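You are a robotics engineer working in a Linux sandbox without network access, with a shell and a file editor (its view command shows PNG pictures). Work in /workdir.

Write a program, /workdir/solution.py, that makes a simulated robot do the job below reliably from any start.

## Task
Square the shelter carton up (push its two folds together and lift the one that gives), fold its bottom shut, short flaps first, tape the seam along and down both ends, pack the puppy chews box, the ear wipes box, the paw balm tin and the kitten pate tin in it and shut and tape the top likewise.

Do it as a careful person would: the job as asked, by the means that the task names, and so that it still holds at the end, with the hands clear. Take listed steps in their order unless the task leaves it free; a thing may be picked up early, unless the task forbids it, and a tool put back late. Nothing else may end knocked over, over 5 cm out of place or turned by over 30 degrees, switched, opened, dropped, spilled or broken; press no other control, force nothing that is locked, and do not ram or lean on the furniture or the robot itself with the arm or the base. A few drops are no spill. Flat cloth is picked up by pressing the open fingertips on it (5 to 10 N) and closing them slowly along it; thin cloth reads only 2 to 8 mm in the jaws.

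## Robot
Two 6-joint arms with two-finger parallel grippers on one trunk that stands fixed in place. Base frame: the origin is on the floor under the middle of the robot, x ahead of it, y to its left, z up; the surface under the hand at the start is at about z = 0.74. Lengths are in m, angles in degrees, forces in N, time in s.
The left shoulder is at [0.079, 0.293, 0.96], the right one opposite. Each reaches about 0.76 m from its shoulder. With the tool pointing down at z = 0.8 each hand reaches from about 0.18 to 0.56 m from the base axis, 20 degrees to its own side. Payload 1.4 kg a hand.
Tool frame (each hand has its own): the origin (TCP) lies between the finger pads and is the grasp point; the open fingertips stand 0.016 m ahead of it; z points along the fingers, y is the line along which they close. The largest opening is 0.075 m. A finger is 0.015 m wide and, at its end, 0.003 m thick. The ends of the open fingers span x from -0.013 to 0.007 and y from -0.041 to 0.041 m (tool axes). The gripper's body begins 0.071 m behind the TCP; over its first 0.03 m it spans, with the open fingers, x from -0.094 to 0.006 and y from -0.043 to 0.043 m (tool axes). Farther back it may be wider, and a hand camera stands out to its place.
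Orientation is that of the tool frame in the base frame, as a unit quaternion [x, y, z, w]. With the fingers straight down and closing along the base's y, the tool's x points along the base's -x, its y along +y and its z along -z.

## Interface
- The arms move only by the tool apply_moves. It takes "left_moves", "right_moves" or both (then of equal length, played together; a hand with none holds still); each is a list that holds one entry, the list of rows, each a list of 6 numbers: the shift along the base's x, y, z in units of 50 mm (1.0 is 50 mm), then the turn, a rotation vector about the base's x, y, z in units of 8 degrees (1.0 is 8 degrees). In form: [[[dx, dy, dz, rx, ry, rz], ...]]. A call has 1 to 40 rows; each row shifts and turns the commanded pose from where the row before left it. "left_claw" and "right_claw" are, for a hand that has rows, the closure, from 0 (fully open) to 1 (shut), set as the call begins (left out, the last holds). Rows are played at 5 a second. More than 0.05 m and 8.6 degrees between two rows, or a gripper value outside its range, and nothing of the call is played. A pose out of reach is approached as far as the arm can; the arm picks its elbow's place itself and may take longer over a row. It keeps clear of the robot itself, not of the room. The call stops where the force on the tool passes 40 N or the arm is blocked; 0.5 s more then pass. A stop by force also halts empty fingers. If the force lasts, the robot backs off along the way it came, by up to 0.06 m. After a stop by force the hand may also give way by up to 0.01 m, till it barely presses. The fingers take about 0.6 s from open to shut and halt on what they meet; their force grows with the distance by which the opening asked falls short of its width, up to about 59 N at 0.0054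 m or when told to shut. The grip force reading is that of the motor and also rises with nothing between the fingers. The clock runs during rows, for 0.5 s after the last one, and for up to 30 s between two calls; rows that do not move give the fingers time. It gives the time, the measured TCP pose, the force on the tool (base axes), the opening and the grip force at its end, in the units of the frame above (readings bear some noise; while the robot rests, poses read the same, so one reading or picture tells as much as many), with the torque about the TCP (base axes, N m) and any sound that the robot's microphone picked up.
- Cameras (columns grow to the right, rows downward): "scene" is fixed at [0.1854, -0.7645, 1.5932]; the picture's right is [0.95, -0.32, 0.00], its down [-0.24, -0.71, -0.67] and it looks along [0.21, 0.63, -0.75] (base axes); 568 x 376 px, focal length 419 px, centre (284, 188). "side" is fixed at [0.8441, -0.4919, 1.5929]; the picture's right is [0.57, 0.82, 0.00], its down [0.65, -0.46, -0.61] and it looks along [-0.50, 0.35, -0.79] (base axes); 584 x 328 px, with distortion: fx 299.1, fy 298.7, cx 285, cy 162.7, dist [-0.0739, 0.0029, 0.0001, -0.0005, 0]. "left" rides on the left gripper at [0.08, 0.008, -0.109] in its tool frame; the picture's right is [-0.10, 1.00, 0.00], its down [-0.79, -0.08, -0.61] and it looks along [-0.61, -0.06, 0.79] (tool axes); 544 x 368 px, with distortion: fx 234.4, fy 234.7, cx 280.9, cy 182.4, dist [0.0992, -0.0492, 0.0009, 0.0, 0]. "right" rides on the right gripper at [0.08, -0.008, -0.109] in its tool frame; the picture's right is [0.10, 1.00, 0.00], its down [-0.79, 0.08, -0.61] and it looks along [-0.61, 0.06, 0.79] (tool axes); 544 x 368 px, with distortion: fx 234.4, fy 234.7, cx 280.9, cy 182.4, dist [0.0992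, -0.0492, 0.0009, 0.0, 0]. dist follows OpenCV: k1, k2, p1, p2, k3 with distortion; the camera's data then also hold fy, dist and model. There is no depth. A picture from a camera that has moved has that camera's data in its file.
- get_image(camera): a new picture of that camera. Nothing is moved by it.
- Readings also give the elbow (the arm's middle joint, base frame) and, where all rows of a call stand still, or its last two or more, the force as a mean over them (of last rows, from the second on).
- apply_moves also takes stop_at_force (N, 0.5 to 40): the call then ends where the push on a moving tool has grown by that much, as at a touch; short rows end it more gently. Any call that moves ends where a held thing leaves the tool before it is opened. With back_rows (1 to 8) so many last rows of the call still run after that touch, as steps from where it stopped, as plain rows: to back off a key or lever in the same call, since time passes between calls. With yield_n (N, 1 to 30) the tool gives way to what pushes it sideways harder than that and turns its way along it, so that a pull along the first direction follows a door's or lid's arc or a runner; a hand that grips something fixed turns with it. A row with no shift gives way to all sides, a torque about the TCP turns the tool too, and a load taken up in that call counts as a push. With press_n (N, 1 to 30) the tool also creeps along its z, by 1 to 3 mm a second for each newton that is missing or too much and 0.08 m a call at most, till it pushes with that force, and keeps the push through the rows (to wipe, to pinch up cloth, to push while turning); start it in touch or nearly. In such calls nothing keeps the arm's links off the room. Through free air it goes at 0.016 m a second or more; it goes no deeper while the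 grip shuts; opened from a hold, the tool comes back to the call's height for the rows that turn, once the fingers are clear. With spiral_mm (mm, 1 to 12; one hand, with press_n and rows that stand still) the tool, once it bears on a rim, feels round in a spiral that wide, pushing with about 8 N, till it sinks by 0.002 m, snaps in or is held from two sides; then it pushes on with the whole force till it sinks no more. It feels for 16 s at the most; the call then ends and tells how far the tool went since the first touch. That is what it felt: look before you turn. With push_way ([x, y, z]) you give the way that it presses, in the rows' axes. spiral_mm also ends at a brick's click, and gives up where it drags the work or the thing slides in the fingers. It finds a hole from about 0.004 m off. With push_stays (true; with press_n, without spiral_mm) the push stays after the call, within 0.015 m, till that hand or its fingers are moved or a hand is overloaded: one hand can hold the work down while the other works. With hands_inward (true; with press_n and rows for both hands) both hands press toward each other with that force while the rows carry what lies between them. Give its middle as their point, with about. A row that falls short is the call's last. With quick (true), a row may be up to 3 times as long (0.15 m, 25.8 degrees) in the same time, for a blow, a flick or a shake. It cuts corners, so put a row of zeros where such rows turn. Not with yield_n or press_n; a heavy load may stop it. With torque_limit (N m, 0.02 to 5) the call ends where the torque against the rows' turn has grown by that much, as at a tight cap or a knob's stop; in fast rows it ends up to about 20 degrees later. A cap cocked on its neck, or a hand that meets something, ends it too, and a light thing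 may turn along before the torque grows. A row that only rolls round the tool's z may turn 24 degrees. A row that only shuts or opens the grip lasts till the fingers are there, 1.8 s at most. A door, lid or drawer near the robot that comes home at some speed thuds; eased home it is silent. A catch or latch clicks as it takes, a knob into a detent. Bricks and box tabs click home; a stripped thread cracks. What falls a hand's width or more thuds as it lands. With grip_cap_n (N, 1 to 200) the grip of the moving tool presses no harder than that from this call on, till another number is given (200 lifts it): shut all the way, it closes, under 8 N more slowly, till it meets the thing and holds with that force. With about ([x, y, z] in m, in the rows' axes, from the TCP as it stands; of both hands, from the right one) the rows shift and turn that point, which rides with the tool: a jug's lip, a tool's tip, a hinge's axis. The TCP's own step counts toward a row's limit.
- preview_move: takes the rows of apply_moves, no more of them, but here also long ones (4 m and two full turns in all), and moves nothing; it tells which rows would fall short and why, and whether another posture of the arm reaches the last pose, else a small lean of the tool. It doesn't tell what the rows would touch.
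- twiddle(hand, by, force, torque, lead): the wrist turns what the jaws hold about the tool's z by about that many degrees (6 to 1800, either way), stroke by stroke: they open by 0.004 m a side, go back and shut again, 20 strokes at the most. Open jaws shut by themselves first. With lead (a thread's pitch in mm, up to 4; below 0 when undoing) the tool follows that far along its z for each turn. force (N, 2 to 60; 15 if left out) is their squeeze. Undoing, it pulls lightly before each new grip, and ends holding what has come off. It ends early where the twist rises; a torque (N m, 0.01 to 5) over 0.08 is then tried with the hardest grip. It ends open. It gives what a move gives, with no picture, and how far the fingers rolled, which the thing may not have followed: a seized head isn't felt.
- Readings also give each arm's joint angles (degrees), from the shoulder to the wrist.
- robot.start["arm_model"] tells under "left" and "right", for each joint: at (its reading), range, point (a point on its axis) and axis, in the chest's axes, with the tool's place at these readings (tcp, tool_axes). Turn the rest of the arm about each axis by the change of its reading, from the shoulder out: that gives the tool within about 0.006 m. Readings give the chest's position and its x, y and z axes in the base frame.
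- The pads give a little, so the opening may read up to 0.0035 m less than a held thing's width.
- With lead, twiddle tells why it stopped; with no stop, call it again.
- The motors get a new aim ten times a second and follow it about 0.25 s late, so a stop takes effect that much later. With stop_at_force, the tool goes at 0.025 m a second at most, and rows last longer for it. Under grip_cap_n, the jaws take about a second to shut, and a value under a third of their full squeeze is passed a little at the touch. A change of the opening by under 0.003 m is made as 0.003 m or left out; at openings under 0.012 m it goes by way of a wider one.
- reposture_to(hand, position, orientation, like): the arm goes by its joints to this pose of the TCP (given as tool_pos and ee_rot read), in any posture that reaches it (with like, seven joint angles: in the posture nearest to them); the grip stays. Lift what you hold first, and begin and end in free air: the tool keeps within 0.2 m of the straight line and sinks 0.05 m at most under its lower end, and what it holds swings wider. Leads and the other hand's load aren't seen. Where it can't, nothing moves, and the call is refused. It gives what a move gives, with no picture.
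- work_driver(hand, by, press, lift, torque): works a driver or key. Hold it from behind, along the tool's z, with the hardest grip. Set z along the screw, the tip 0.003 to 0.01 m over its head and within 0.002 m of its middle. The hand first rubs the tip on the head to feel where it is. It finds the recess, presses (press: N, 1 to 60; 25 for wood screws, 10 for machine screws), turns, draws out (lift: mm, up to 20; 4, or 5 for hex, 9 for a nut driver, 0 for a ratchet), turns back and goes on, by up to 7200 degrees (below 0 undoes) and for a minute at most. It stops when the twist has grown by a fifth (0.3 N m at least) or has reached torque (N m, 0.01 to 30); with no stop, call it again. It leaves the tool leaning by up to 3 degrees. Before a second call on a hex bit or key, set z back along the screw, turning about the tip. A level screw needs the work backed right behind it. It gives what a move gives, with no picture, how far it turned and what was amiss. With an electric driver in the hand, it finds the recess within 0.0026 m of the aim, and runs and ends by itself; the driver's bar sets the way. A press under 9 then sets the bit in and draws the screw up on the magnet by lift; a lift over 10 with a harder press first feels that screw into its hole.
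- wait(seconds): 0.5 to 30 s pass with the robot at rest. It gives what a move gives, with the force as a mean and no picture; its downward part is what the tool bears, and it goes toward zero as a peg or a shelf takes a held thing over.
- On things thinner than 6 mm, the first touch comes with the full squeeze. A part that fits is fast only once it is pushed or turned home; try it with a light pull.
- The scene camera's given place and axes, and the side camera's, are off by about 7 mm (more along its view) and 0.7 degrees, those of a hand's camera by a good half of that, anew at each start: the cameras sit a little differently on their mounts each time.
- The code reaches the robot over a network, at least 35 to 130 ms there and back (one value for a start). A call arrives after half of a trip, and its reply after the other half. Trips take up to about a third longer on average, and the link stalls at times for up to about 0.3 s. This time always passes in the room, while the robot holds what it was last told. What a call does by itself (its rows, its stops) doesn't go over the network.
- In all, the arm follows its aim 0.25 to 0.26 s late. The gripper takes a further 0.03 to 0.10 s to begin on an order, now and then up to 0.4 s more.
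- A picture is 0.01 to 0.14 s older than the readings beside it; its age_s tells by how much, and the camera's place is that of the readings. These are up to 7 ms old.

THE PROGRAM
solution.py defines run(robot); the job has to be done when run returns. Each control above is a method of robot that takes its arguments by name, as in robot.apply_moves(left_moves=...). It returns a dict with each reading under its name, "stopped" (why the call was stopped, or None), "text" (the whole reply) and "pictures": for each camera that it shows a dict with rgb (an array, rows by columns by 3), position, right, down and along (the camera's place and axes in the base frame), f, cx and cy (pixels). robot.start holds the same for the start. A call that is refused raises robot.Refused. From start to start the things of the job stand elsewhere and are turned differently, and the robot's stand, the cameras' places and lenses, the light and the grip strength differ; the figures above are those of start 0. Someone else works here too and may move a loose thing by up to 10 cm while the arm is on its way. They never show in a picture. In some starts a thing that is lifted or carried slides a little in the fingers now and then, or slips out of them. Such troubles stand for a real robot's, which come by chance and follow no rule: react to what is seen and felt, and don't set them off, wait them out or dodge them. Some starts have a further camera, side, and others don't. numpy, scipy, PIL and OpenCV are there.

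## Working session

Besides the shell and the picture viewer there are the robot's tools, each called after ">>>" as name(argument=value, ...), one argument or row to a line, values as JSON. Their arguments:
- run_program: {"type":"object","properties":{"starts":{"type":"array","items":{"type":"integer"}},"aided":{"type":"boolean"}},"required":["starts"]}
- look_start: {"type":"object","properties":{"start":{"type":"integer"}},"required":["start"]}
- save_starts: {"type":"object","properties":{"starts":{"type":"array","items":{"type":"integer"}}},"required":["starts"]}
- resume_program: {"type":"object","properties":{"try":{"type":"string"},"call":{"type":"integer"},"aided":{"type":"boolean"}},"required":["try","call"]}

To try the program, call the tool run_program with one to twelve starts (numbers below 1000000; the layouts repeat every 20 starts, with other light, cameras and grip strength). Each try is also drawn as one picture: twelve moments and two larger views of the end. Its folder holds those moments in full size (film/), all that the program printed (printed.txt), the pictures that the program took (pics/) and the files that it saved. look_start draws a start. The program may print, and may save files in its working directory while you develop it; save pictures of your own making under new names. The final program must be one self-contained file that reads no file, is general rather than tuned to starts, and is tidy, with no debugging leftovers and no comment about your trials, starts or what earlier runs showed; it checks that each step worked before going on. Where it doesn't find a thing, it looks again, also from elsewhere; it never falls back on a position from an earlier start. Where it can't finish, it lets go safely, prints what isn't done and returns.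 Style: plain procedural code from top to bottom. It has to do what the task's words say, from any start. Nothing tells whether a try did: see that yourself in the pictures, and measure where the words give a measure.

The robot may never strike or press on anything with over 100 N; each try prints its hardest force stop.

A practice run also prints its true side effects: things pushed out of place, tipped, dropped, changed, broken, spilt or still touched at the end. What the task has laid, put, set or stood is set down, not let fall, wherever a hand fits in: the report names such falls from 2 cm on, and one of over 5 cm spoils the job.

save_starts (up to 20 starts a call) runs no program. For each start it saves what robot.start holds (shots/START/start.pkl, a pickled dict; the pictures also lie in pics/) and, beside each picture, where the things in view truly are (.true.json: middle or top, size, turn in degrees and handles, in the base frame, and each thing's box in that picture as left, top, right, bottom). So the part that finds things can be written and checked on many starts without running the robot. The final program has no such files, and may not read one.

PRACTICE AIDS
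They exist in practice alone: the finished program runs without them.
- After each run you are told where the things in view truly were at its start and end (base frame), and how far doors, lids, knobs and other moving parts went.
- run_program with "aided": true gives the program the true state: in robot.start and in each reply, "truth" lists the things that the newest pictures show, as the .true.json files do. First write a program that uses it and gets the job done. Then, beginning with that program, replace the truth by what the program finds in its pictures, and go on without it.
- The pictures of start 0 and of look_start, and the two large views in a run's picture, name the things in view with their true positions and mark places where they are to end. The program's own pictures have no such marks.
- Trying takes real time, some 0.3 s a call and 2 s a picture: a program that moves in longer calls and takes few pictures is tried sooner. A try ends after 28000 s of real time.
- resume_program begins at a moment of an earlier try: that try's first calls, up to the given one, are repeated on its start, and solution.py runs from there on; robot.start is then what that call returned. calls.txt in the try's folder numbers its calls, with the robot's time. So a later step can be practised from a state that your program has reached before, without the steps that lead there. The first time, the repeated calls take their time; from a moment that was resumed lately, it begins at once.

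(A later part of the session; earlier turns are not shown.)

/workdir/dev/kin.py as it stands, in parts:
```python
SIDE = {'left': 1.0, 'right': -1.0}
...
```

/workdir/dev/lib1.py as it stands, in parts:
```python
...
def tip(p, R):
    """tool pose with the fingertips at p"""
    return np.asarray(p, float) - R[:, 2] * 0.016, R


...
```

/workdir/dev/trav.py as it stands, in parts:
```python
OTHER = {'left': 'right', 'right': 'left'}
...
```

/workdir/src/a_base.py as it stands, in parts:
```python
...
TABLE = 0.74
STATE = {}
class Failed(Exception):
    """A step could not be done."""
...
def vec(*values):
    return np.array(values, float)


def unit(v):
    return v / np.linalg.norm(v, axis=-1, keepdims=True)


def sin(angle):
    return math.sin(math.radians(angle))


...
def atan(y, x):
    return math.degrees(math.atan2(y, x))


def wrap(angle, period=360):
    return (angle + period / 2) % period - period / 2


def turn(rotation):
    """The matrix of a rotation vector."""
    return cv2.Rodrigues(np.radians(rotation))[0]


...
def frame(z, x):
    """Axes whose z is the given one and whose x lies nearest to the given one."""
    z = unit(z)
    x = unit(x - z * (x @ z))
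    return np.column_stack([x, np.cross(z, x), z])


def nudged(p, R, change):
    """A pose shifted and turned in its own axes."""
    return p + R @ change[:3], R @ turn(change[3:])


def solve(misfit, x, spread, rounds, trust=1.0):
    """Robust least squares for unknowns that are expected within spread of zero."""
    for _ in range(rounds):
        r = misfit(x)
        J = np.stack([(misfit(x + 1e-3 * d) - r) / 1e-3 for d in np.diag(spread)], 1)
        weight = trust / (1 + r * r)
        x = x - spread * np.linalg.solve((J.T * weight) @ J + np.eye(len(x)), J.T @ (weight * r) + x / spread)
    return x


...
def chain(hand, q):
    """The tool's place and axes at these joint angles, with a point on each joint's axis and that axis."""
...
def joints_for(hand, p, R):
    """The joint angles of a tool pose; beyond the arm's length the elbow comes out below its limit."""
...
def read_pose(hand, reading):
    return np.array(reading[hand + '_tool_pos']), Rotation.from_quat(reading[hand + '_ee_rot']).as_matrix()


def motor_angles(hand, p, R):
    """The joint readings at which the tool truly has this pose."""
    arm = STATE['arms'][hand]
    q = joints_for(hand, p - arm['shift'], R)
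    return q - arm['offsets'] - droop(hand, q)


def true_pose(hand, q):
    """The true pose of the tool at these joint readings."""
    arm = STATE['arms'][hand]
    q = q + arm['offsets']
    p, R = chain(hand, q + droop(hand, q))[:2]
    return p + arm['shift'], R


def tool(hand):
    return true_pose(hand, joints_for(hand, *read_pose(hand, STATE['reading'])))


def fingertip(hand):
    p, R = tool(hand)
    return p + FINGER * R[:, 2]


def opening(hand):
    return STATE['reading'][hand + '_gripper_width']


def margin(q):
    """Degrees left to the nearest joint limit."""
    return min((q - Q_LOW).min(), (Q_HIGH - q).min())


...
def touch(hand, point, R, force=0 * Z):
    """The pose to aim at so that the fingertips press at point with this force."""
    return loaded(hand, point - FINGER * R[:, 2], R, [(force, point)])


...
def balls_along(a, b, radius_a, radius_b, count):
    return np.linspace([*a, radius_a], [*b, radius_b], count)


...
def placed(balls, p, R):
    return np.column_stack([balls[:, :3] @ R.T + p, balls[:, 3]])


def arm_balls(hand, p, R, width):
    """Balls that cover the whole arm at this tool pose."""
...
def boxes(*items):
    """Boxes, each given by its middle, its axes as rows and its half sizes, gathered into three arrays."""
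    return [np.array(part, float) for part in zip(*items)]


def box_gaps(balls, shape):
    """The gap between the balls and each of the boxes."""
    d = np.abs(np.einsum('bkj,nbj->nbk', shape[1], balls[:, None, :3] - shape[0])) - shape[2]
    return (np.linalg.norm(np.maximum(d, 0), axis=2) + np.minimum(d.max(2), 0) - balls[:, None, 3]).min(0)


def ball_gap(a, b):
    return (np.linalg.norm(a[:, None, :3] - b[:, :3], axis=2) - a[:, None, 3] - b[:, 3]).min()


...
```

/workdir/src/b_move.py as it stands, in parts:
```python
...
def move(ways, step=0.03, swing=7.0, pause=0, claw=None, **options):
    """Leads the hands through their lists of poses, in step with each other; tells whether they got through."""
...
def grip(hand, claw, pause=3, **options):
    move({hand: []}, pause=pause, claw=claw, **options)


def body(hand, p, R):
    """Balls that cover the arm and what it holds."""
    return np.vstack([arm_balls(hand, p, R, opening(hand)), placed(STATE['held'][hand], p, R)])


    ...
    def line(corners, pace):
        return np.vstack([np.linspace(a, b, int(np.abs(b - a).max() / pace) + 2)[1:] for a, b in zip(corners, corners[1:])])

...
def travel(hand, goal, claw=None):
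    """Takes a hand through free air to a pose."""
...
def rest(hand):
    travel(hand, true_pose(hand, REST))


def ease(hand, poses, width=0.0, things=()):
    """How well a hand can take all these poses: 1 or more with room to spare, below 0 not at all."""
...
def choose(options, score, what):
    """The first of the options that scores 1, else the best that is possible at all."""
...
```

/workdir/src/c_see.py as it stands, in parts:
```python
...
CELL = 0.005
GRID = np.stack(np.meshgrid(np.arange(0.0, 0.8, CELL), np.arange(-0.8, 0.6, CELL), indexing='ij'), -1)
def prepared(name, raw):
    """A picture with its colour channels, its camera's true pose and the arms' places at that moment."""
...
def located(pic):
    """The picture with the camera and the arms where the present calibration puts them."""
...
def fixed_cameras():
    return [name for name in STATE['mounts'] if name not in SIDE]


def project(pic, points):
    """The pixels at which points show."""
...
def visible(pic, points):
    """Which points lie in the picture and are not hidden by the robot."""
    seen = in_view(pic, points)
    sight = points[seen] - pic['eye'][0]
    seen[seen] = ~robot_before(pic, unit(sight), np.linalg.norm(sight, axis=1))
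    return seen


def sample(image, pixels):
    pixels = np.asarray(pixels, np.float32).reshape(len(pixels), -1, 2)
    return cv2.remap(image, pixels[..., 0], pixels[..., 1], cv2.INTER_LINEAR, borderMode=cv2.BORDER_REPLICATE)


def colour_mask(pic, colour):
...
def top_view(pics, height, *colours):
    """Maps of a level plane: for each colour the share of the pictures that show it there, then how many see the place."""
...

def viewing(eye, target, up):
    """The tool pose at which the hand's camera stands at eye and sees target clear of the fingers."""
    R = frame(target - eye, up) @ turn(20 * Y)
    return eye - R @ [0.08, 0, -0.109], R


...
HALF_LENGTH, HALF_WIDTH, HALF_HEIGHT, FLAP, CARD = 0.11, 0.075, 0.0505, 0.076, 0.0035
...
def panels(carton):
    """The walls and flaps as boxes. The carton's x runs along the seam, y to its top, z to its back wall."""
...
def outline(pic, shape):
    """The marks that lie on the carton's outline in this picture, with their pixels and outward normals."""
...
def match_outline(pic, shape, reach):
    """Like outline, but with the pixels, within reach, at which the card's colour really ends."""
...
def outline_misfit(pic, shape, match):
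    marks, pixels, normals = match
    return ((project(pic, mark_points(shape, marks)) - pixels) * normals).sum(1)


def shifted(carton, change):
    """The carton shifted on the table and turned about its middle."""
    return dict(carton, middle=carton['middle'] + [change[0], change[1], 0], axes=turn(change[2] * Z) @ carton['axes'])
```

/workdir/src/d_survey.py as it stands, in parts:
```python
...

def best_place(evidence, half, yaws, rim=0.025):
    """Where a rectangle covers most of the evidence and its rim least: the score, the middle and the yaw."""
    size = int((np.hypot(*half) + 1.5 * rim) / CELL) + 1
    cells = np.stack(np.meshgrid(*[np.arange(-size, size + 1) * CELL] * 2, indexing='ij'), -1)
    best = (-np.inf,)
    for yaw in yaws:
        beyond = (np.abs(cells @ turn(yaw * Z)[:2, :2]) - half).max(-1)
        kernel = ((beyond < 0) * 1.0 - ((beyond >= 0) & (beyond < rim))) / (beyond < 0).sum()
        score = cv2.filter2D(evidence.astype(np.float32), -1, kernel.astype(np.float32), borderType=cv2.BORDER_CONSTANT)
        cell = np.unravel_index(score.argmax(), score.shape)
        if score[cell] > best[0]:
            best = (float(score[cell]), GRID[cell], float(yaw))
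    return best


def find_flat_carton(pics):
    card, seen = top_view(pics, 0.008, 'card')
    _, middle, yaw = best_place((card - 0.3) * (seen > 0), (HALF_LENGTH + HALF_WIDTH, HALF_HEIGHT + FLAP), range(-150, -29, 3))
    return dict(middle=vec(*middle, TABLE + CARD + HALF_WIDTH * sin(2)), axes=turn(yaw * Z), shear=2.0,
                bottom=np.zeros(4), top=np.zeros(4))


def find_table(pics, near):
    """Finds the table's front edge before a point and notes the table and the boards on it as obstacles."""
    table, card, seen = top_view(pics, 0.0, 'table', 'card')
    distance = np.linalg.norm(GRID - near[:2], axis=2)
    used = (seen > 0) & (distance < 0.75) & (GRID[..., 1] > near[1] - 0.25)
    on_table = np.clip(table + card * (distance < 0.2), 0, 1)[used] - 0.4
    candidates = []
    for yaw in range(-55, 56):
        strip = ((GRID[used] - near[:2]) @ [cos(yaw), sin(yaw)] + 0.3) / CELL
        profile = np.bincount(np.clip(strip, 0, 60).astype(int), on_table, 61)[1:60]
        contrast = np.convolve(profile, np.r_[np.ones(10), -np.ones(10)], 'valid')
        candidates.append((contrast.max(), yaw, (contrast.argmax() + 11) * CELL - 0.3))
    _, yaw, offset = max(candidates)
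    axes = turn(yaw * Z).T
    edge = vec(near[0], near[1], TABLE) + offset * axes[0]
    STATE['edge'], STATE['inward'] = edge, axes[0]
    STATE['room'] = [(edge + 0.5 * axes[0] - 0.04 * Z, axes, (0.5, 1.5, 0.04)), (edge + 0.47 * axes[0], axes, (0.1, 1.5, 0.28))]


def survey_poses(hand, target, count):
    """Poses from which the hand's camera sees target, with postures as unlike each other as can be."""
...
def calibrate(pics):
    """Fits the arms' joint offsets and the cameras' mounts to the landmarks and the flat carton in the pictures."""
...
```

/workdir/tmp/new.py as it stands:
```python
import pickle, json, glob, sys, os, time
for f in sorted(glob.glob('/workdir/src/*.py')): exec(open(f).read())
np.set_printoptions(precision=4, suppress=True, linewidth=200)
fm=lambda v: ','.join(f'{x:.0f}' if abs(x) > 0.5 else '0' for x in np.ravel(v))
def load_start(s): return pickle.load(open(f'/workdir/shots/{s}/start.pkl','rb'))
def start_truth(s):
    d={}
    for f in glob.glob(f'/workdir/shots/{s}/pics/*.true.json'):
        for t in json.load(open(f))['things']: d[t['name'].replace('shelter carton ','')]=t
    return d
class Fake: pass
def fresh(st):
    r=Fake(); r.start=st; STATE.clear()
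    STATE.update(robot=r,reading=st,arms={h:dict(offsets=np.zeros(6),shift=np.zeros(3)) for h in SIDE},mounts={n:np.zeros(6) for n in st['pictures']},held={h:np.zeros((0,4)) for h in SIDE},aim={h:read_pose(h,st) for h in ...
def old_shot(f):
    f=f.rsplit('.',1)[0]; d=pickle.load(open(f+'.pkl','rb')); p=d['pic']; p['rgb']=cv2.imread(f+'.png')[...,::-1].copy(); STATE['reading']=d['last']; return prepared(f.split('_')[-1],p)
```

View /workdir/tmp/a.png

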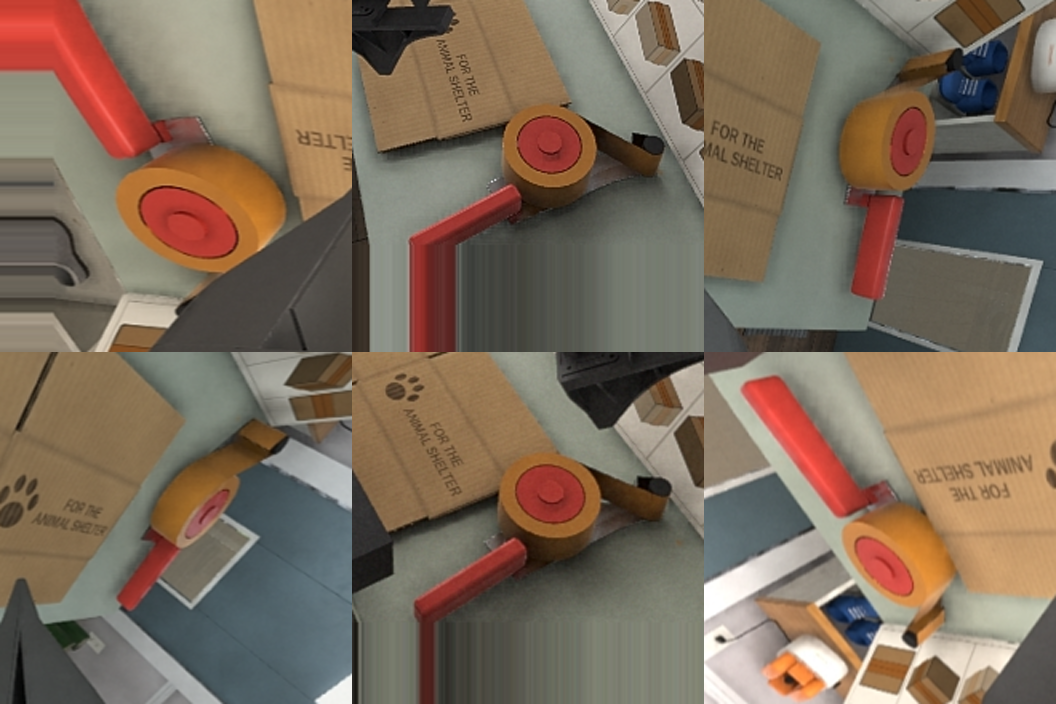

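```bash
cd /workdir && cat > src/e_things.py <<'EOF'


# ---------------------------------------------------------------- the goods and the tape gun

GOODS = {'puppy chews box': ('purple', vec(0.0275, 0.0425, 0.017)), 'ear wipes box': ('green', vec(0.0225, 0.035, 0.013)),
         'paw balm tin': ('orange', vec(0.026, 0.026, 0.015)), 'kitten pate tin': ('blue', vec(0.028, 0.028, 0.017))}
GUN = 'tape gun'
# The gun's x runs from its handle to its roller, y to the side of the roll and z along the roll's axle.
GUN_HEIGHT, ROLLER_RADIUS = 0.029, 0.012
HANDLE, ROLL, ROLLER = vec(-0.052, -0.0173, 0.001), vec(0.033, 0.0085, 0), vec(0.1415, -0.044, 0)
GUN_BALLS = np.vstack([balls_along((-0.14, -0.0173, 0), (-0.02, -0.0173, 0), 0.017, 0.017, 6),
                       [(*(ROLL + [0.032 * cos(a), 0.032 * sin(a), z]), 0.023) for a in range(0, 360, 45) for z in (-0.007, 0.007)],
                       balls_along((0.09, -0.03, 0), (0.13, -0.035, 0), 0.022, 0.022, 2)])


def block(half, middle=0 * Z):
    return middle + half * np.array(list(itertools.product((-1, 1), repeat=3)))


def drum(radius, heights, middle=0 * Z):
    return middle + np.array([(radius * cos(a), radius * sin(a), z) for a in range(0, 360, 15) for z in heights])


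def coloured_parts(name):
    """The convex parts by which a thing is recognised: their colours and corners."""
    if name == GUN:
        grip_middle = vec(-0.088, -0.0173, 0)
        handle = np.vstack([block(vec(0.064, 0.011, 0.012), grip_middle), block(vec(0.064, 0.007, 0.016), grip_middle)])
        return [('red', drum(0.038, [0.025], ROLL)), ('red', handle)]
    colour, half = GOODS[name]
    return [(colour, drum(half[0], (-half[2], half[2])) if name.endswith('tin') else block(half))]


def match_part(pic, colour, corners, p, R, reach):
    """Points on a part's outline, the pixels near them where its colour ends, the outward normals, and how many were tried."""
    pixels = project(pic, corners @ R.T + p)
    ring = cv2.convexHull(pixels.astype(np.float32), returnPoints=False)[:, 0]
    points, normals = [], []
    for a, b in zip(ring, np.roll(ring, -1)):
        count = 1 + int(np.linalg.norm(corners[b] - corners[a]) / 0.004)
        points += [corners[a] + (corners[b] - corners[a]) * (k + 0.5) / count for k in range(count)]
        normals += [unit((pixels[b] - pixels[a])[::-1] * [1, -1] + 1e-9)] * count
    seen = visible(pic, np.array(points) @ R.T + p)
    points, normals = np.array(points)[seen], np.array(normals)[seen]
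    if not seen.any():
        return points, normals, normals, 0
    pixels, steps = project(pic, points @ R.T + p), np.arange(-reach, reach + 0.1, 0.5)
    coloured = sample(colour_mask(pic, colour).astype(np.float32), pixels[:, None] + steps[:, None] * normals[:, None]) > 0.5
    ends = np.where(coloured, steps + 0.25, -np.inf).max(1)
    found = np.abs(ends) < reach
    return points[found], pixels[found] + ends[found, None] * normals[found], normals[found], len(points)


def fit_parts(pics, name, p, R, spread):
    """Fits a thing's pose to its outline in the pictures; also tells how many of the outline's points agree, and what share."""
    def misfit(x):
        place, axes = nudged(p, R, x)
        return np.concatenate([((project(pic, points @ axes.T + place) - pixels) * normals).sum(1)
                               for pic, (points, pixels, normals, _) in matches]) * 4 / reach

    x = np.zeros(6)
    for reach in (16, 12, 8, 6, 4):
        matches = [(pic, match_part(pic, *part, *nudged(p, R, x), reach)) for pic in pics for part in coloured_parts(name)]
        x = solve(misfit, x, spread, 3, trust=0.5)
    agree = np.sum(np.abs(misfit(x)) < 2)
    return nudged(p, R, x), agree, agree / (1 + sum(match[3] for _, match in matches))


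def on_work_strip(points, border=0.0):
    depth = (points[..., :2] - STATE['edge'][:2]) @ STATE['inward'][:2]
    return (depth > border) & (depth < 0.36 - border)


def disc_mean(plan, radius):
    kernel = cv2.getStructuringElement(cv2.MORPH_ELLIPSE, (2 * int(radius / CELL) + 1,) * 2).astype(np.float32)
    return cv2.filter2D(plan, -1, kernel / kernel.sum())


def guess_gun(pics, region):
    red, amber, _ = top_view(pics, 0.054, 'red', 'amber')
    score = disc_mean(red, 0.035) * disc_mean(red + amber, 0.055) * region
    hub = GRID[np.unravel_index(score.argmax(), score.shape)]
    distance = np.linalg.norm(GRID - hub, axis=2)
    handle = top_view(pics, 0.035, 'red')[0] ** 2 * (distance > 0.08) * (distance < 0.2)
    ahead = ((hub - GRID) * handle[..., None]).sum((0, 1))
    R = turn((atan(ahead[1], ahead[0]) - 11) * Z)
    return vec(*hub, TABLE + GUN_HEIGHT) - R @ ROLL, R


def guess_good(pics, name, region):
    colour, half = GOODS[name]
    evidence = top_view(pics, 1.8 * half[2], colour)[0]
    if len(pics) > 4:
        evidence = evidence - top_view(pics, 0.07, colour)[0]
    _, middle, yaw = best_place(evidence * region, half[:2], range(0, 1 if name.endswith('tin') else 180, 10), rim=0.01)
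    return vec(*middle, TABLE + half[2]), turn(yaw * Z)


def spot(pics, name, near, within):
    """Looks for a thing that lies on the table near a point and notes its pose; tells whether it was found."""
    region = on_work_strip(GRID, -0.03) & (np.linalg.norm(GRID - near[:2], axis=2) < within)
    guess = guess_gun(pics, region) if name == GUN else guess_good(pics, name, region)
    pose, agree, share = fit_parts(pics, name, *guess, vec(0.02, 0.02, 1e-5, 1e-3, 1e-3, 0.01 if name.endswith('tin') else 20))
    if agree < 20 or share < 0.4:
        return False
    STATE['things'][name] = pose
    return True


def thing_boxes(name, p, R):
    if name == GUN:
        return [(p + R @ [-0.085, -0.0173, 0], R.T, (0.07, 0.012, 0.017)), (p + R @ ROLL, R.T, (0.05, 0.05, GUN_HEIGHT)),
                (p + R @ [0.12, -0.03, 0], R.T, (0.035, 0.028, GUN_HEIGHT))]
    return [(p, R.T, GOODS[name][1])]


def things_about(*left_out):
    """Boxes round the things on the table."""
    return [box for name, pose in STATE['things'].items() if name not in left_out for box in thing_boxes(name, *pose)]


def carton_boxes(carton=None):
    return list(zip(*panels(carton or STATE['carton'])))


def obstacles():
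    """What a travelling hand keeps clear of; the far left of the table counts as cluttered."""
    clutter = ((0.5, 0.77, TABLE), np.eye(3), (0.5, 0.5, 0.09))
    return [*TRUNK, *STATE['room'], clutter, *things_about(), *carton_boxes()]
EOF
sed -i 's/goods={}/things={}/' tmp/new.py
cat > tmp/t.py <<'EOF'
exec(open('/workdir/tmp/new.py').read())
keep=pickle.load(open('tmp/keep.pkl','rb')); f0=fit_parts
def fit_parts(*a):
    global last; last=f0(*a); return last
for s,(pics,st,tr) in keep.items():
    STATE.clear(); STATE.update(st); STATE['things']={}
    for n in [*GOODS,GUN]:
        t=tr['red '+n if n==GUN else n]; c=vec(*t['centre']); t0=time.time()
        ok=spot(pics,n,STATE['carton']['middle'],0.56); e=lambda: f"{fm(1000*(last[0][0]-c)[:2])}/{'' if 'tin' in n else round(wrap(atan(last[0][1][1,0],last[0][1][0,0])-t['yaw'],180))}({last[2]:.2f})"
        o=f'{s} {n[:9]} {ok} {e()} {time.time()-t0:.1f}s |'
        for p in [p for p in pics if visible(p,c+block(vec(.04,.04,0))).all() and p['name'] in SIDE][:4]: spot([p],n,c,0.14); o+=' '+e()
        print(o)
EOF
export OMP_NUM_THREADS=1 OPENBLAS_NUM_THREADS=1; python3 tmp/t.py
```

```text
11 puppy che False -21,6/89(0.34) 1.1s | -1,-20/89(0.29) -23,2/65(0.10) 0,1/1(0.73) 17,-55/-4(0.29)
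11 ear wipes False -8,-14/-84(0.37) 1.0s | -9,-17/90(0.37) -11,-13/-88(0.41) -7,1/42(0.36) -8,2/66(0.28)
11 paw balm  True 0,6/(0.50) 1.0s |
11 kitten pa True -1,2/(0.73) 1.1s | 0,1/(0.88) 0,3/(0.87)
11 tape gun True -1,0/0(0.81) 1.2s | -1,1/0(0.80) -74,6/-40(0.39) -80,3/-33(0.41) -52,10/-61(0.38)
3 puppy che False -20,-12/-88(0.28) 1.2s | -20,-6/31(0.31)
3 ear wipes False -11,-15/-89(0.37) 1.1s | -10,0/0(0.93) -35,-2/1(0.40) 1,-3/1(0.93) 2,-3/1(0.93)
3 paw balm  True -1,0/(0.58) 1.1s | 4,2/(0.78)
3 kitten pa True -3,-3/(0.61) 1.1s | -5,-4/(0.87) 1,4/(0.58)
3 tape gun False -67,4/-40(0.22) 1.3s | -77,21/-41(0.37) -96,31/-61(0.24) -69,34/-72(0.32) -46,19/77(0.41)
6 puppy che False 14,-17/89(0.26) 1.3s | -1,-1/0(0.87) -1,6/4(0.64)
6 ear wipes False -2,-16/-86(0.32) 1.3s | -2,-18/90(0.37) -3,-16/-89(0.40) 0,2/1(0.84) 1,7/-68(0.56)
6 paw balm  True -4,2/(0.52) 1.1s | 0,-82/(0.25)
6 kitten pa True 0,1/(0.70) 1.1s | 1,-2/(0.61) -2,0/(0.66) 2,2/(0.85) 2,1/(0.87)
6 tape gun True 1,-2/0(0.74) 1.2s | -33,21/36(0.50) -34,19/-66(0.35) -66,4/-30(0.34) -65,3/-32(0.30)
```

```bash
cd /workdir && cat > tmp/t2.py <<'EOF'
exec(open('/workdir/tmp/new.py').read())
keep=pickle.load(open('tmp/keep.pkl','rb')); rows=[]
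for n in [*GOODS,GUN]:
    row=[]
    for s,(pics,st,tr) in keep.items():
        STATE.clear(); STATE.update(st)
        t=tr['red '+n if n==GUN else n]; c=vec(*t['centre']); R=turn(t['yaw']*Z)
        for p in [p for p in pics if visible(p,c+block(vec(.04,.04,0))).all() and p['name'] in SIDE][:4][::-1][:3]:
            w=int((0.34 if n==GUN else .15)*p['f']/((c-p['eye'][0])@p['eye'][1][:,2])); o=project(p,c); k=170/w
            im=cv2.resize(cv2.getRectSubPix(p['rgb'],(w,w),tuple(o))[...,::-1],(170,170)); m=cv2.resize(cv2.getRectSubPix(colour_mask(p,coloured_parts(n)[0][0]).astype(np.float32),(w,w),tuple(o)),(170,170))>.5
            cv2.drawContours(im,cv2.findContours(m.astype(np.uint8),cv2.RETR_LIST,1)[0],-1,(0,0,0),1)
            for _,P in coloured_parts(n): cv2.polylines(im,[cv2.convexHull(((project(p,P@R.T+c)-o)*k+85).astype(np.int32))],True,(255,255,0),1)
            row.append(im)
    rows.append(np.hstack((row+[0*row[0]]*7)[:7]))
cv2.imwrite('tmp/a.png',np.vstack(rows))
EOF
python3 tmp/t2.py
```

```text
(no output)
```

View /workdir/tmp/a.png

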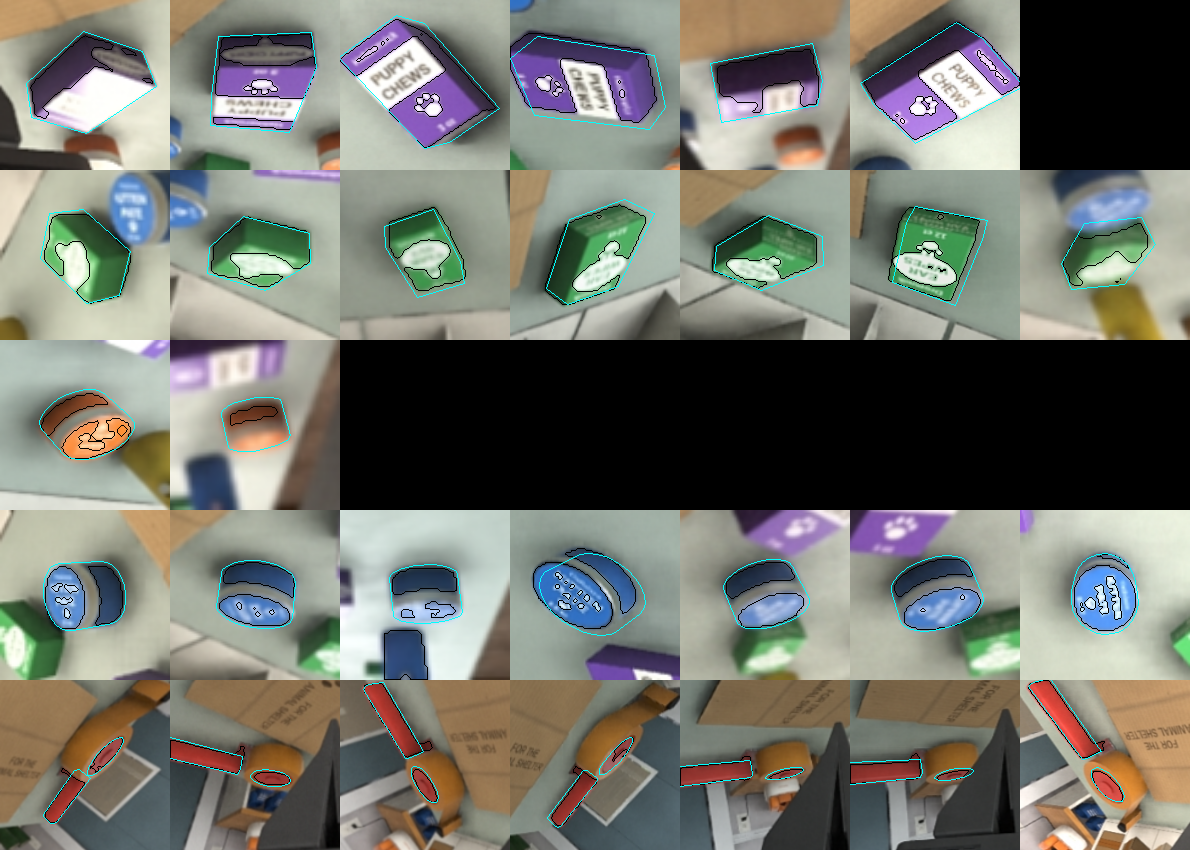

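```bash
cd /workdir && python3 - <<'EOF'
import re
s=open('src/d_survey.py').read()
a=s.index('def best_place'); b=s.index('def find_flat_carton')
s=s[:a]+'''def best_place(evidence, parts, yaws, rim):
    """The middle and axes at which the parts' footprint covers most of the evidence and its rim least."""
    size = int((np.linalg.norm(np.vstack(parts)[:, :2], axis=1).max() + rim) / CELL) + 2
    best = (-np.inf,)
    for yaw in yaws:
        footprint = np.zeros((2 * size + 1,) * 2, np.float32)
        for corners in parts:
            cells = (corners @ turn(yaw * Z).T)[:, 1::-1] / CELL + size
            cv2.fillConvexPoly(footprint, cv2.convexHull(cells.round().astype(np.int32)), 1)
        kernel = (2 * footprint - cv2.dilate(footprint, disc(rim))) / footprint.sum()
        score = cv2.filter2D(evidence.astype(np.float32), -1, kernel, borderType=cv2.BORDER_CONSTANT)
        cell = np.unravel_index(score.argmax(), score.shape)
        if score[cell] > best[0]:
            best = (score[cell], vec(*GRID[cell], TABLE), turn(yaw * Z))
    return best[1:]


'''+s[b:]
a=s.index('    _, middle, yaw = best_place((card'); b=s.index('def find_table')
s=s[:a]+'''    blank = block(vec(HALF_LENGTH + HALF_WIDTH, HALF_HEIGHT + FLAP, 0))
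    middle, axes = best_place((card - 0.3) * (seen > 0), [blank], range(-150, -29, 3), 0.025)
    return dict(middle=middle + (CARD + HALF_WIDTH * sin(2)) * Z, axes=axes, shear=2.0, bottom=np.zeros(4), top=np.zeros(4))


'''+s[b:]
open('src/d_survey.py','w').write(s)
s=open('src/e_things.py').read()
a=s.index('def block('); b=s.index('def coloured_parts'); blk=s[a:b]; s=s[:a]+s[b:]
a=s.index('def disc_mean'); b=s.index('def thing_boxes')
s=s[:a]+'''def spot(pics, name, near, within):
    """Looks for a thing that lies on the table near a point and notes its pose; tells what share of its outline was seen."""
    colours, parts = zip(*coloured_parts(name))
    height = GUN_HEIGHT if name == GUN else GOODS[name][1][2]
    evidence = top_view(pics, 1.6 * height, colours[0])[0]
    if name != GUN:
        evidence = cv2.morphologyEx(evidence, cv2.MORPH_CLOSE, disc(0.02))
        if len(pics) > 4:
            evidence = evidence * (1 - cv2.blur(top_view(pics, 0.07, colours[0])[0], (9, 9))) ** 3
    region = on_work_strip(GRID, -0.06) & (np.linalg.norm(GRID - near[:2], axis=2) < within)
    place, axes = best_place(evidence * region, parts, range(0, 1 if name.endswith('tin') else 360, 6), 0.01)
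    spread = vec(0.02, 0.02, 1e-5, 1e-3, 1e-3, 0.01 if name.endswith('tin') else 20)
    fits = [fit_parts(pics, name, place + height * Z, turn(yaw * Z) @ axes, spread)
            for yaw in range(0, 180 if name.endswith('box') else 1, 45)]
    pose, agree, share = max(fits, key=lambda fit: fit[1])
    if agree < 20 or share < 0.3:
        return 0.0
    STATE['things'][name] = pose
    return share


'''+s[b:]
open('src/e_things.py','w').write(s)
s=open('src/a_base.py').read()
s=s.replace('def solve(',blk+'def solve(',1); open('src/a_base.py','w').write(s)
s=open('src/c_see.py').read()
s=s.replace('def viewing(','''def disc(radius):
    return cv2.getStructuringElement(cv2.MORPH_ELLIPSE, (2 * round(radius / CELL) + 1,) * 2)


def viewing(''',1); open('src/c_see.py','w').write(s)
EOF
cat > tmp/t.py <<'EOF'
exec(open('/workdir/tmp/new.py').read())
keep=pickle.load(open('tmp/keep.pkl','rb'))
for s,(pics,st,tr) in keep.items():
    STATE.clear(); STATE.update(st); STATE['things']={}; pics=pics[2:]
    for n in [*GOODS,GUN]:
        t=tr['red '+n if n==GUN else n]; c=vec(*t['centre']); t0=time.time()
        def e(ps,near,w):
            sh=spot(ps,n,near,w)
            if not sh: return 'no'
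            p,R=STATE['things'][n]; return f"{fm(1000*(p-c)[:2])}/{'' if 'tin' in n else round(wrap(atan(R[1,0],R[0,0])-t['yaw'],180))}({sh:.2f})"
        o=f'{s} {n[:9]} {e(pics,STATE["carton"]["middle"],.6)} {time.time()-t0:.1f}s |'
        for p in [p for p in pics if visible(p,c+block(vec(.04,.04,0))).all()][:5]: o+=' '+p['name'][0]+e([p],c,0.3 if n==GUN else .15)
        print(o)
EOF
python3 tmp/t.py
```

```text
11 puppy che -1,2/1(0.63) 1.8s | s-1,2/-1(0.80) l-2,1/2(0.59) l0,1/1(0.75) r0,4/2(0.47)
11 ear wipes -2,0/1(0.88) 1.5s | s-1,2/0(0.79) l-3,-1/2(0.92) r-3,-1/1(0.91)
11 paw balm  0,6/(0.45) 1.1s | s0,3/(0.77)
11 kitten pa -1,2/(0.74) 0.9s | s-1,2/(0.81) l0,1/(0.88) r0,3/(0.87)
11 tape gun -1,-1/0(0.81) 0.8s | s0,2/1(0.92) s-2,-1/1(0.82) l0,-3/1(0.90) l1,0/1(0.88) l0,1/1(0.74)
3 puppy che no 1.4s | s0,-2/-1(0.82)
3 ear wipes 1,-3/1(0.91) 1.5s | s1,-3/0(0.95) l0,-4/1(0.99) l1,-3/1(0.93) r2,-3/1(0.93) r-1,-4/2(0.95)
3 paw balm  -1,0/(0.69) 1.0s | s1,-2/(0.80)
3 kitten pa 1,-2/(0.69) 1.0s | s1,-3/(0.87) r1,4/(0.61)
3 tape gun 2,-5/1(0.84) 0.9s | s2,-7/1(0.90) s3,0/2(0.99) l2,-4/1(0.91) l-47,11/-50(0.33) l-50,17/-48(0.31)
6 puppy che -1,-1/0(0.75) 1.8s | s-3,-3/-2(0.76) l-1,-1/0(0.87) r-1,6/4(0.67)
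6 ear wipes -1,1/3(0.69) 1.6s | s0,1/5(0.91) s-1,-1/-2(0.89) r0,2/2(0.84) r-1,-4/6(0.55) r-2,3/4(0.53)
6 paw balm  -4,2/(0.48) 1.1s | s-2,0/(0.86) rno
6 kitten pa 0,2/(0.72) 1.1s | s2,1/(0.64) s-1,-2/(0.90) r2,2/(0.85) r2,1/(0.87) r-6,-1/(0.52)
6 tape gun 1,-2/0(0.74) 0.9s | s1,2/1(0.81) s-1,-2/0(0.79) lno l-2,1/-1(0.88) l0,-3/1(0.85)
```

```bash
cd /workdir && cat > src/f_look.py <<'EOF'


# ---------------------------------------------------------------- looking

def look_from(hand, target, eyes, claw=None):
    """Takes a picture of target from the first of these places that the hand's camera can get to."""
    present = joints_for(hand, *STATE['aim'][hand])
    other, shape = body(OTHER[hand], *tool(OTHER[hand])), boxes(*obstacles())

    def score(pose):
        balls = np.vstack([body(hand, *pose), arm_balls(hand, *pose, 0.075)])
        return min(margin(motor_angles(hand, *pose)) / 10, min(box_gaps(balls, shape).min(), ball_gap(balls, other)) / 0.04)

    def rolls(eye):
        sight = unit(target - eye)
        poses = [viewing(eye, target, turn(roll * sight) @ frame(sight, vec(-1, 0.1, 0))[:, 0]) for roll in range(0, 360, 15)]
        return sorted(poses, key=lambda pose: np.abs(joints_for(hand, *pose) - present).max())

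    travel(hand, choose((pose for eye in eyes for pose in rolls(eye)), score, 'look'), claw)
    return photograph(hand)


def around(target, bearing, rise, distance):
    """Places round a target, those nearest to the wanted bearing, angle of rise and distance first."""
    changes = sorted(itertools.product(range(-4, 5), (0, 1, -1, 2), (0, 1, -1, 2)), key=lambda change: np.abs(change).sum())
    return [target + (distance + 0.04 * c) * turn((bearing + 25 * a) * Z) @ [cos(rise + 10 * b), 0, sin(rise + 10 * b)]
            for a, b, c in changes]


def bearing_to(hand, point):
    return atan(0.3 * SIDE[hand] - point[1], 0.06 - point[0])


def survey():
    """Calibrates the arms and finds the table, the carton, the tape gun and the goods."""
    pics = [prepared(name, raw) for name, raw in STATE['robot'].start['pictures'].items()]
    STATE['carton'] = find_flat_carton(pics)
    find_table(pics, STATE['carton']['middle'])
    rest('right')
    for _ in range(2):
        pics = []
        for hand in SIDE:
            for pose in survey_poses(hand, STATE['carton']['middle'], 8):
                travel(hand, pose, claw=1)
                pics += photograph(hand)
            rest(hand)
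        pics += photograph(*fixed_cameras())
        if calibrate(pics) > 0.55:
            break
    else:
        raise Failed('the flat carton is not found')
    pics, middle = [located(pic) for pic in pics], STATE['carton']['middle']
    find_table(pics, middle)
    pics = [pic for pic in pics if pic['name'] not in SIDE]
    leftward = np.cross(Z, STATE['inward'])
    if not spot(pics, GUN, middle - 0.3 * leftward, 0.4):
        STATE['things'][GUN] = middle - 0.3 * leftward, np.eye(3)
    for across in (0.22, 0.4):
        target = middle + across * leftward
        pics += look_from('left', target, around(target, bearing_to('left', target), 70, 0.36))
    for name in GOODS:
        if not spot(pics, name, middle + 0.2 * leftward, 0.38):
            search(name)


def search(name):
    """Looks for a thing all along the table."""
    leftward = np.cross(Z, STATE['inward'])
    middle = STATE['edge'] + 0.18 * STATE['inward']
    pics = []
    for hand, across in (('right', -0.25), ('right', 0.0), ('left', 0.2), ('left', 0.4)):
        rest(OTHER[hand])
        target = middle + across * leftward
        pics += look_from(hand, target, around(target, bearing_to(hand, target), 80, 0.4))
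    if not spot(pics + photograph(*fixed_cameras()), name, middle + 0.1 * leftward, 0.55):
        raise Failed(f'the {name} is not found')


def look_at(hand, name):
    """Takes a fresh look at a thing on the table, if need be from elsewhere too."""
    for aside in (0, 70, -70):
        target = STATE['things'][name][0]
        eyes = around(target, bearing_to(hand, target) + aside, 75 - abs(aside) / 4, 0.32 if name == GUN else 0.24)
        share = spot(look_from(hand, target, eyes, claw=0), name, target, 0.32 if name == GUN else 0.16)
        if share > 0.6 and np.linalg.norm(STATE['things'][name][0] - target) < 0.05:
            return
    search(name)


def seam_axes(carton):
    """The level directions along the carton to its right end, and across it away from the robot."""
    return carton['axes'][:, 0], np.cross(Z, carton['axes'][:, 0])


def heading(carton):
    across = seam_axes(carton)[1]
    return atan(across[1], across[0])


def upper_end(carton):
    return 'top' if carton['axes'][2, 1] > 0.5 else 'bottom'


def grounded(carton, lift=0.0):
    """The carton with its lowest point this far above the table."""
    middles, axes, halves = panels(carton)
    lowest = (middles[:, 2] - (np.abs(axes[:, :, 2]) * halves).sum(1)).min()
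    return dict(carton, middle=carton['middle'] + (TABLE + lift - lowest) * Z)


def fit_carton(pics, guess):
    """Fits the carton's place, its shear and its upper flaps to its outline; also tells what share of the outline agrees."""
    end = upper_end(guess)
    spread = np.r_[0.03, 0.03, 10, 0.3 if guess['shear'] < 5 else 6, [2 + 13 * abs(guess['axes'][2, 1])] * 4]

    def changed(x):
        return grounded(shifted(guess, x) | {'shear': guess['shear'] + x[3], end: guess[end] + x[4:]})

    def misfit(x):
        shape = panels(changed(x))
        return np.concatenate([outline_misfit(pic, shape, match) for pic, match in zip(pics, matches)]) * 4 / reach

    x = np.zeros(8)
    for reach in (28, 18, 12, 8, 5, 4):
        matches = [match_outline(pic, panels(changed(x)), reach) for pic in pics]
        x = solve(misfit, x, spread, 2, trust=0.2)
    carton = changed(x)
    return carton, np.sum(np.abs(misfit(x)) < 2) / (1 + sum(len(outline(pic, panels(carton))[0]) for pic in pics))


def relocated(pics, guess):
    """The guess put where the pictures show most card."""
    middles, axes, halves = panels(guess)
    corners = np.vstack([block(half) @ part + middle - guess['middle'] for middle, part, half in zip(middles, axes, halves)])
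    card, seen = top_view(pics, guess['middle'][2] - TABLE, 'card')
    place, swing = best_place((card ** 2 - 0.3) * (seen > 0) * on_work_strip(GRID, -0.05), [corners], range(-60, 61, 5), 0.02)
    return grounded(dict(guess, middle=place, axes=swing @ guess['axes']))


def look_at_carton(*guesses):
    """Looks at the carton from both ends and notes it as the best fit of these guesses has it."""
    middle, pics = STATE['carton']['middle'], []
    for attempt in range(2):
        for hand in SIDE:
            pics += look_from(hand, middle, around(middle, SIDE[hand] * (110 + 35 * attempt), 48 + 12 * attempt, 0.37))
        pics += photograph('scene')
        fits = [fit_carton(pics, guess) for guess in guesses or [STATE['carton']]]
        if max(share for _, share in fits) < 0.6:
            fits += [fit_carton(pics, relocated(pics, guess)) for guess in guesses or [STATE['carton']]]
        carton, share = max(fits, key=lambda fit: fit[1])
        if share > 0.4:
            STATE['carton'] = carton
            return carton
    raise Failed('the carton is not recognised')
EOF
cat > src/g_goods.py <<'EOF'


# ---------------------------------------------------------------- handling the goods

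# Where each good goes: to the right of the carton's middle, and away from the robot.
SLOTS = {'puppy chews box': (-0.028, 0.034), 'ear wipes box': (-0.031, -0.034),
         'paw balm tin': (0.046, 0.034), 'kitten pate tin': (0.039, -0.034)}
EMPTY = np.zeros((0, 4))


def raised(pose, height):
    return pose[0] + height * Z, pose[1]


def claw_for(width):
    return 1 - min(width / 0.075, 1.0)


def hand_on_good(name, place, yaw, tilt, lean=0):
    """The tool's pose on a good: the fingers close along yaw on its upper half, tilted about that line."""
    R = turn(yaw * Z) @ turn(lean * Y) @ turn(tilt * X) @ frame(-Z, Y)
    return place + (GOODS[name][1][2] - 0.008) * Z - 0.005 * R[:, 2], R


def grasp_yaws(name, R):
    return atan(R[1, 0], R[0, 0]) + np.arange(0, 360, 20 if name.endswith('tin') else 180)


def grasp_ease(hand, name, pose):
    """How well a hand can come down to this pose round a good, with room for its open fingers."""
    width, others = 2 * GOODS[name][1][0] + 0.018, things_about(name) + carton_boxes()
    score = ease(hand, [pose, raised(pose, 0.07)], width, others)
    return score if score < 0 else min(score, box_gaps(arm_balls(hand, *pose, width), boxes(*others)).min() / 0.008)


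def best_grasp(hand, name, place, R, tilts):
    """The score, yaw and tilt of the best way to take a good that lies at this pose."""
    return max((min(grasp_ease(hand, name, hand_on_good(name, place, yaw, tilt)), 3 - abs(tilt) / 20), yaw, tilt)
               for tilt in tilts for yaw in grasp_yaws(name, R))


def holds(hand, name):
    return abs(opening(hand) - 2 * GOODS[name][1][0] + 0.001) < 0.006


def pick(hand, name, yaw, tilt):
    """Takes a good from the table, if a last look shows it still in its place; tells whether the hand has it."""
    (place, R), half = STATE['things'][name], GOODS[name][1]
    pose = hand_on_good(name, place, yaw, tilt)
    travel(hand, raised(pose, 0.07), claw=claw_for(2 * half[0] + 0.018))
    if not spot(photograph(hand), name, place, 0.15) or np.linalg.norm(STATE['things'][name][0] - place) > 0.008:
        return False
    pose = hand_on_good(name, STATE['things'][name][0], yaw, tilt)
    if move({hand: [pose]}, step=0.02) and np.linalg.norm(tool(hand)[0] - pose[0]) < 0.008:
        grip(hand, 1, pause=6, grip_cap_n=12)
        if holds(hand, name):
            move({hand: [raised(pose, 0.012)]}, step=0.02)
    if not holds(hand, name):
        grip(hand, 0)
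        move({hand: [raised(pose, 0.07)]})
        return False
    del STATE['things'][name]
    corners = block(half - 0.013) @ turn(yaw * Z).T + place - pose[0]
    STATE['held'][hand] = np.column_stack([corners @ pose[1], np.full(8, 0.013)])
    return True


def release(hand, name, pose, height):
    """Opens the fingers a little and lifts the hand; tells whether it still had the good."""
    had = holds(hand, name)
    grip(hand, claw_for(2 * GOODS[name][1][0] + 0.009))
    STATE['held'][hand] = EMPTY
    move({hand: [raised(pose, height)]})
    return had


def free_places(name, near, zones):
    """Places on the table, the nearest first, at which a good is clear of the other things and of these round zones."""
    radius = np.linalg.norm(GOODS[name][1][:2]) if name.endswith('box') else GOODS[name][1][0]
    cells = GRID[::4, ::4][on_work_strip(GRID[::4, ::4], radius) & (GRID[::4, ::4, 1] < 0.25 - radius)]
    shape = boxes(*things_about(name), *carton_boxes())
    for cell in sorted(cells, key=lambda cell: np.linalg.norm(cell - near[:2])):
        ball = vec(*cell, TABLE + GOODS[name][1][2], radius)
        if box_gaps(ball[None], shape).min() > 0.012 and all(np.linalg.norm(cell - at[:2]) > r + radius for at, r in zones):
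            yield ball[:3]


def shift_good(name, near, zones=(), suits=lambda place, R: True):
    """Tries once to put a good at a free place near a point, one that suits."""
    start, R = STATE['things'][name]
    grasps = [(grasp_ease(hand, name, hand_on_good(name, start, yaw, tilt)), hand, yaw, tilt)
              for hand in SIDE for tilt in (0, 15, -15, 30, 42) for yaw in grasp_yaws(name, R)]
    good_enough = min(1.0, max(grasps)[0])
    grasps = {(hand, tilt): yaw for score, hand, yaw, tilt in sorted(grasps) if score >= max(good_enough, 0.1)}
    plans = ((hand, yaw, tilt, place, end_yaw) for place in free_places(name, near, zones)
             for (hand, tilt), yaw in reversed(grasps.items()) for end_yaw in yaw + vec(0, 30, -30, 60, -60, 90, -90, 120, -120)
             if grasp_ease(hand, name, hand_on_good(name, place, end_yaw, tilt)) >= 1 and suits(place, turn(end_yaw * Z)))
    plan = next(plans, None)
    if plan is None:
        raise Failed(f'no way to move the {name}')
    hand, yaw, tilt, place, end_yaw = plan
    rest(OTHER[hand])
    if pick(hand, name, yaw, tilt):
        pose = hand_on_good(name, place, end_yaw, tilt)
        move({hand: [raised(tool(hand), 0.033)]})
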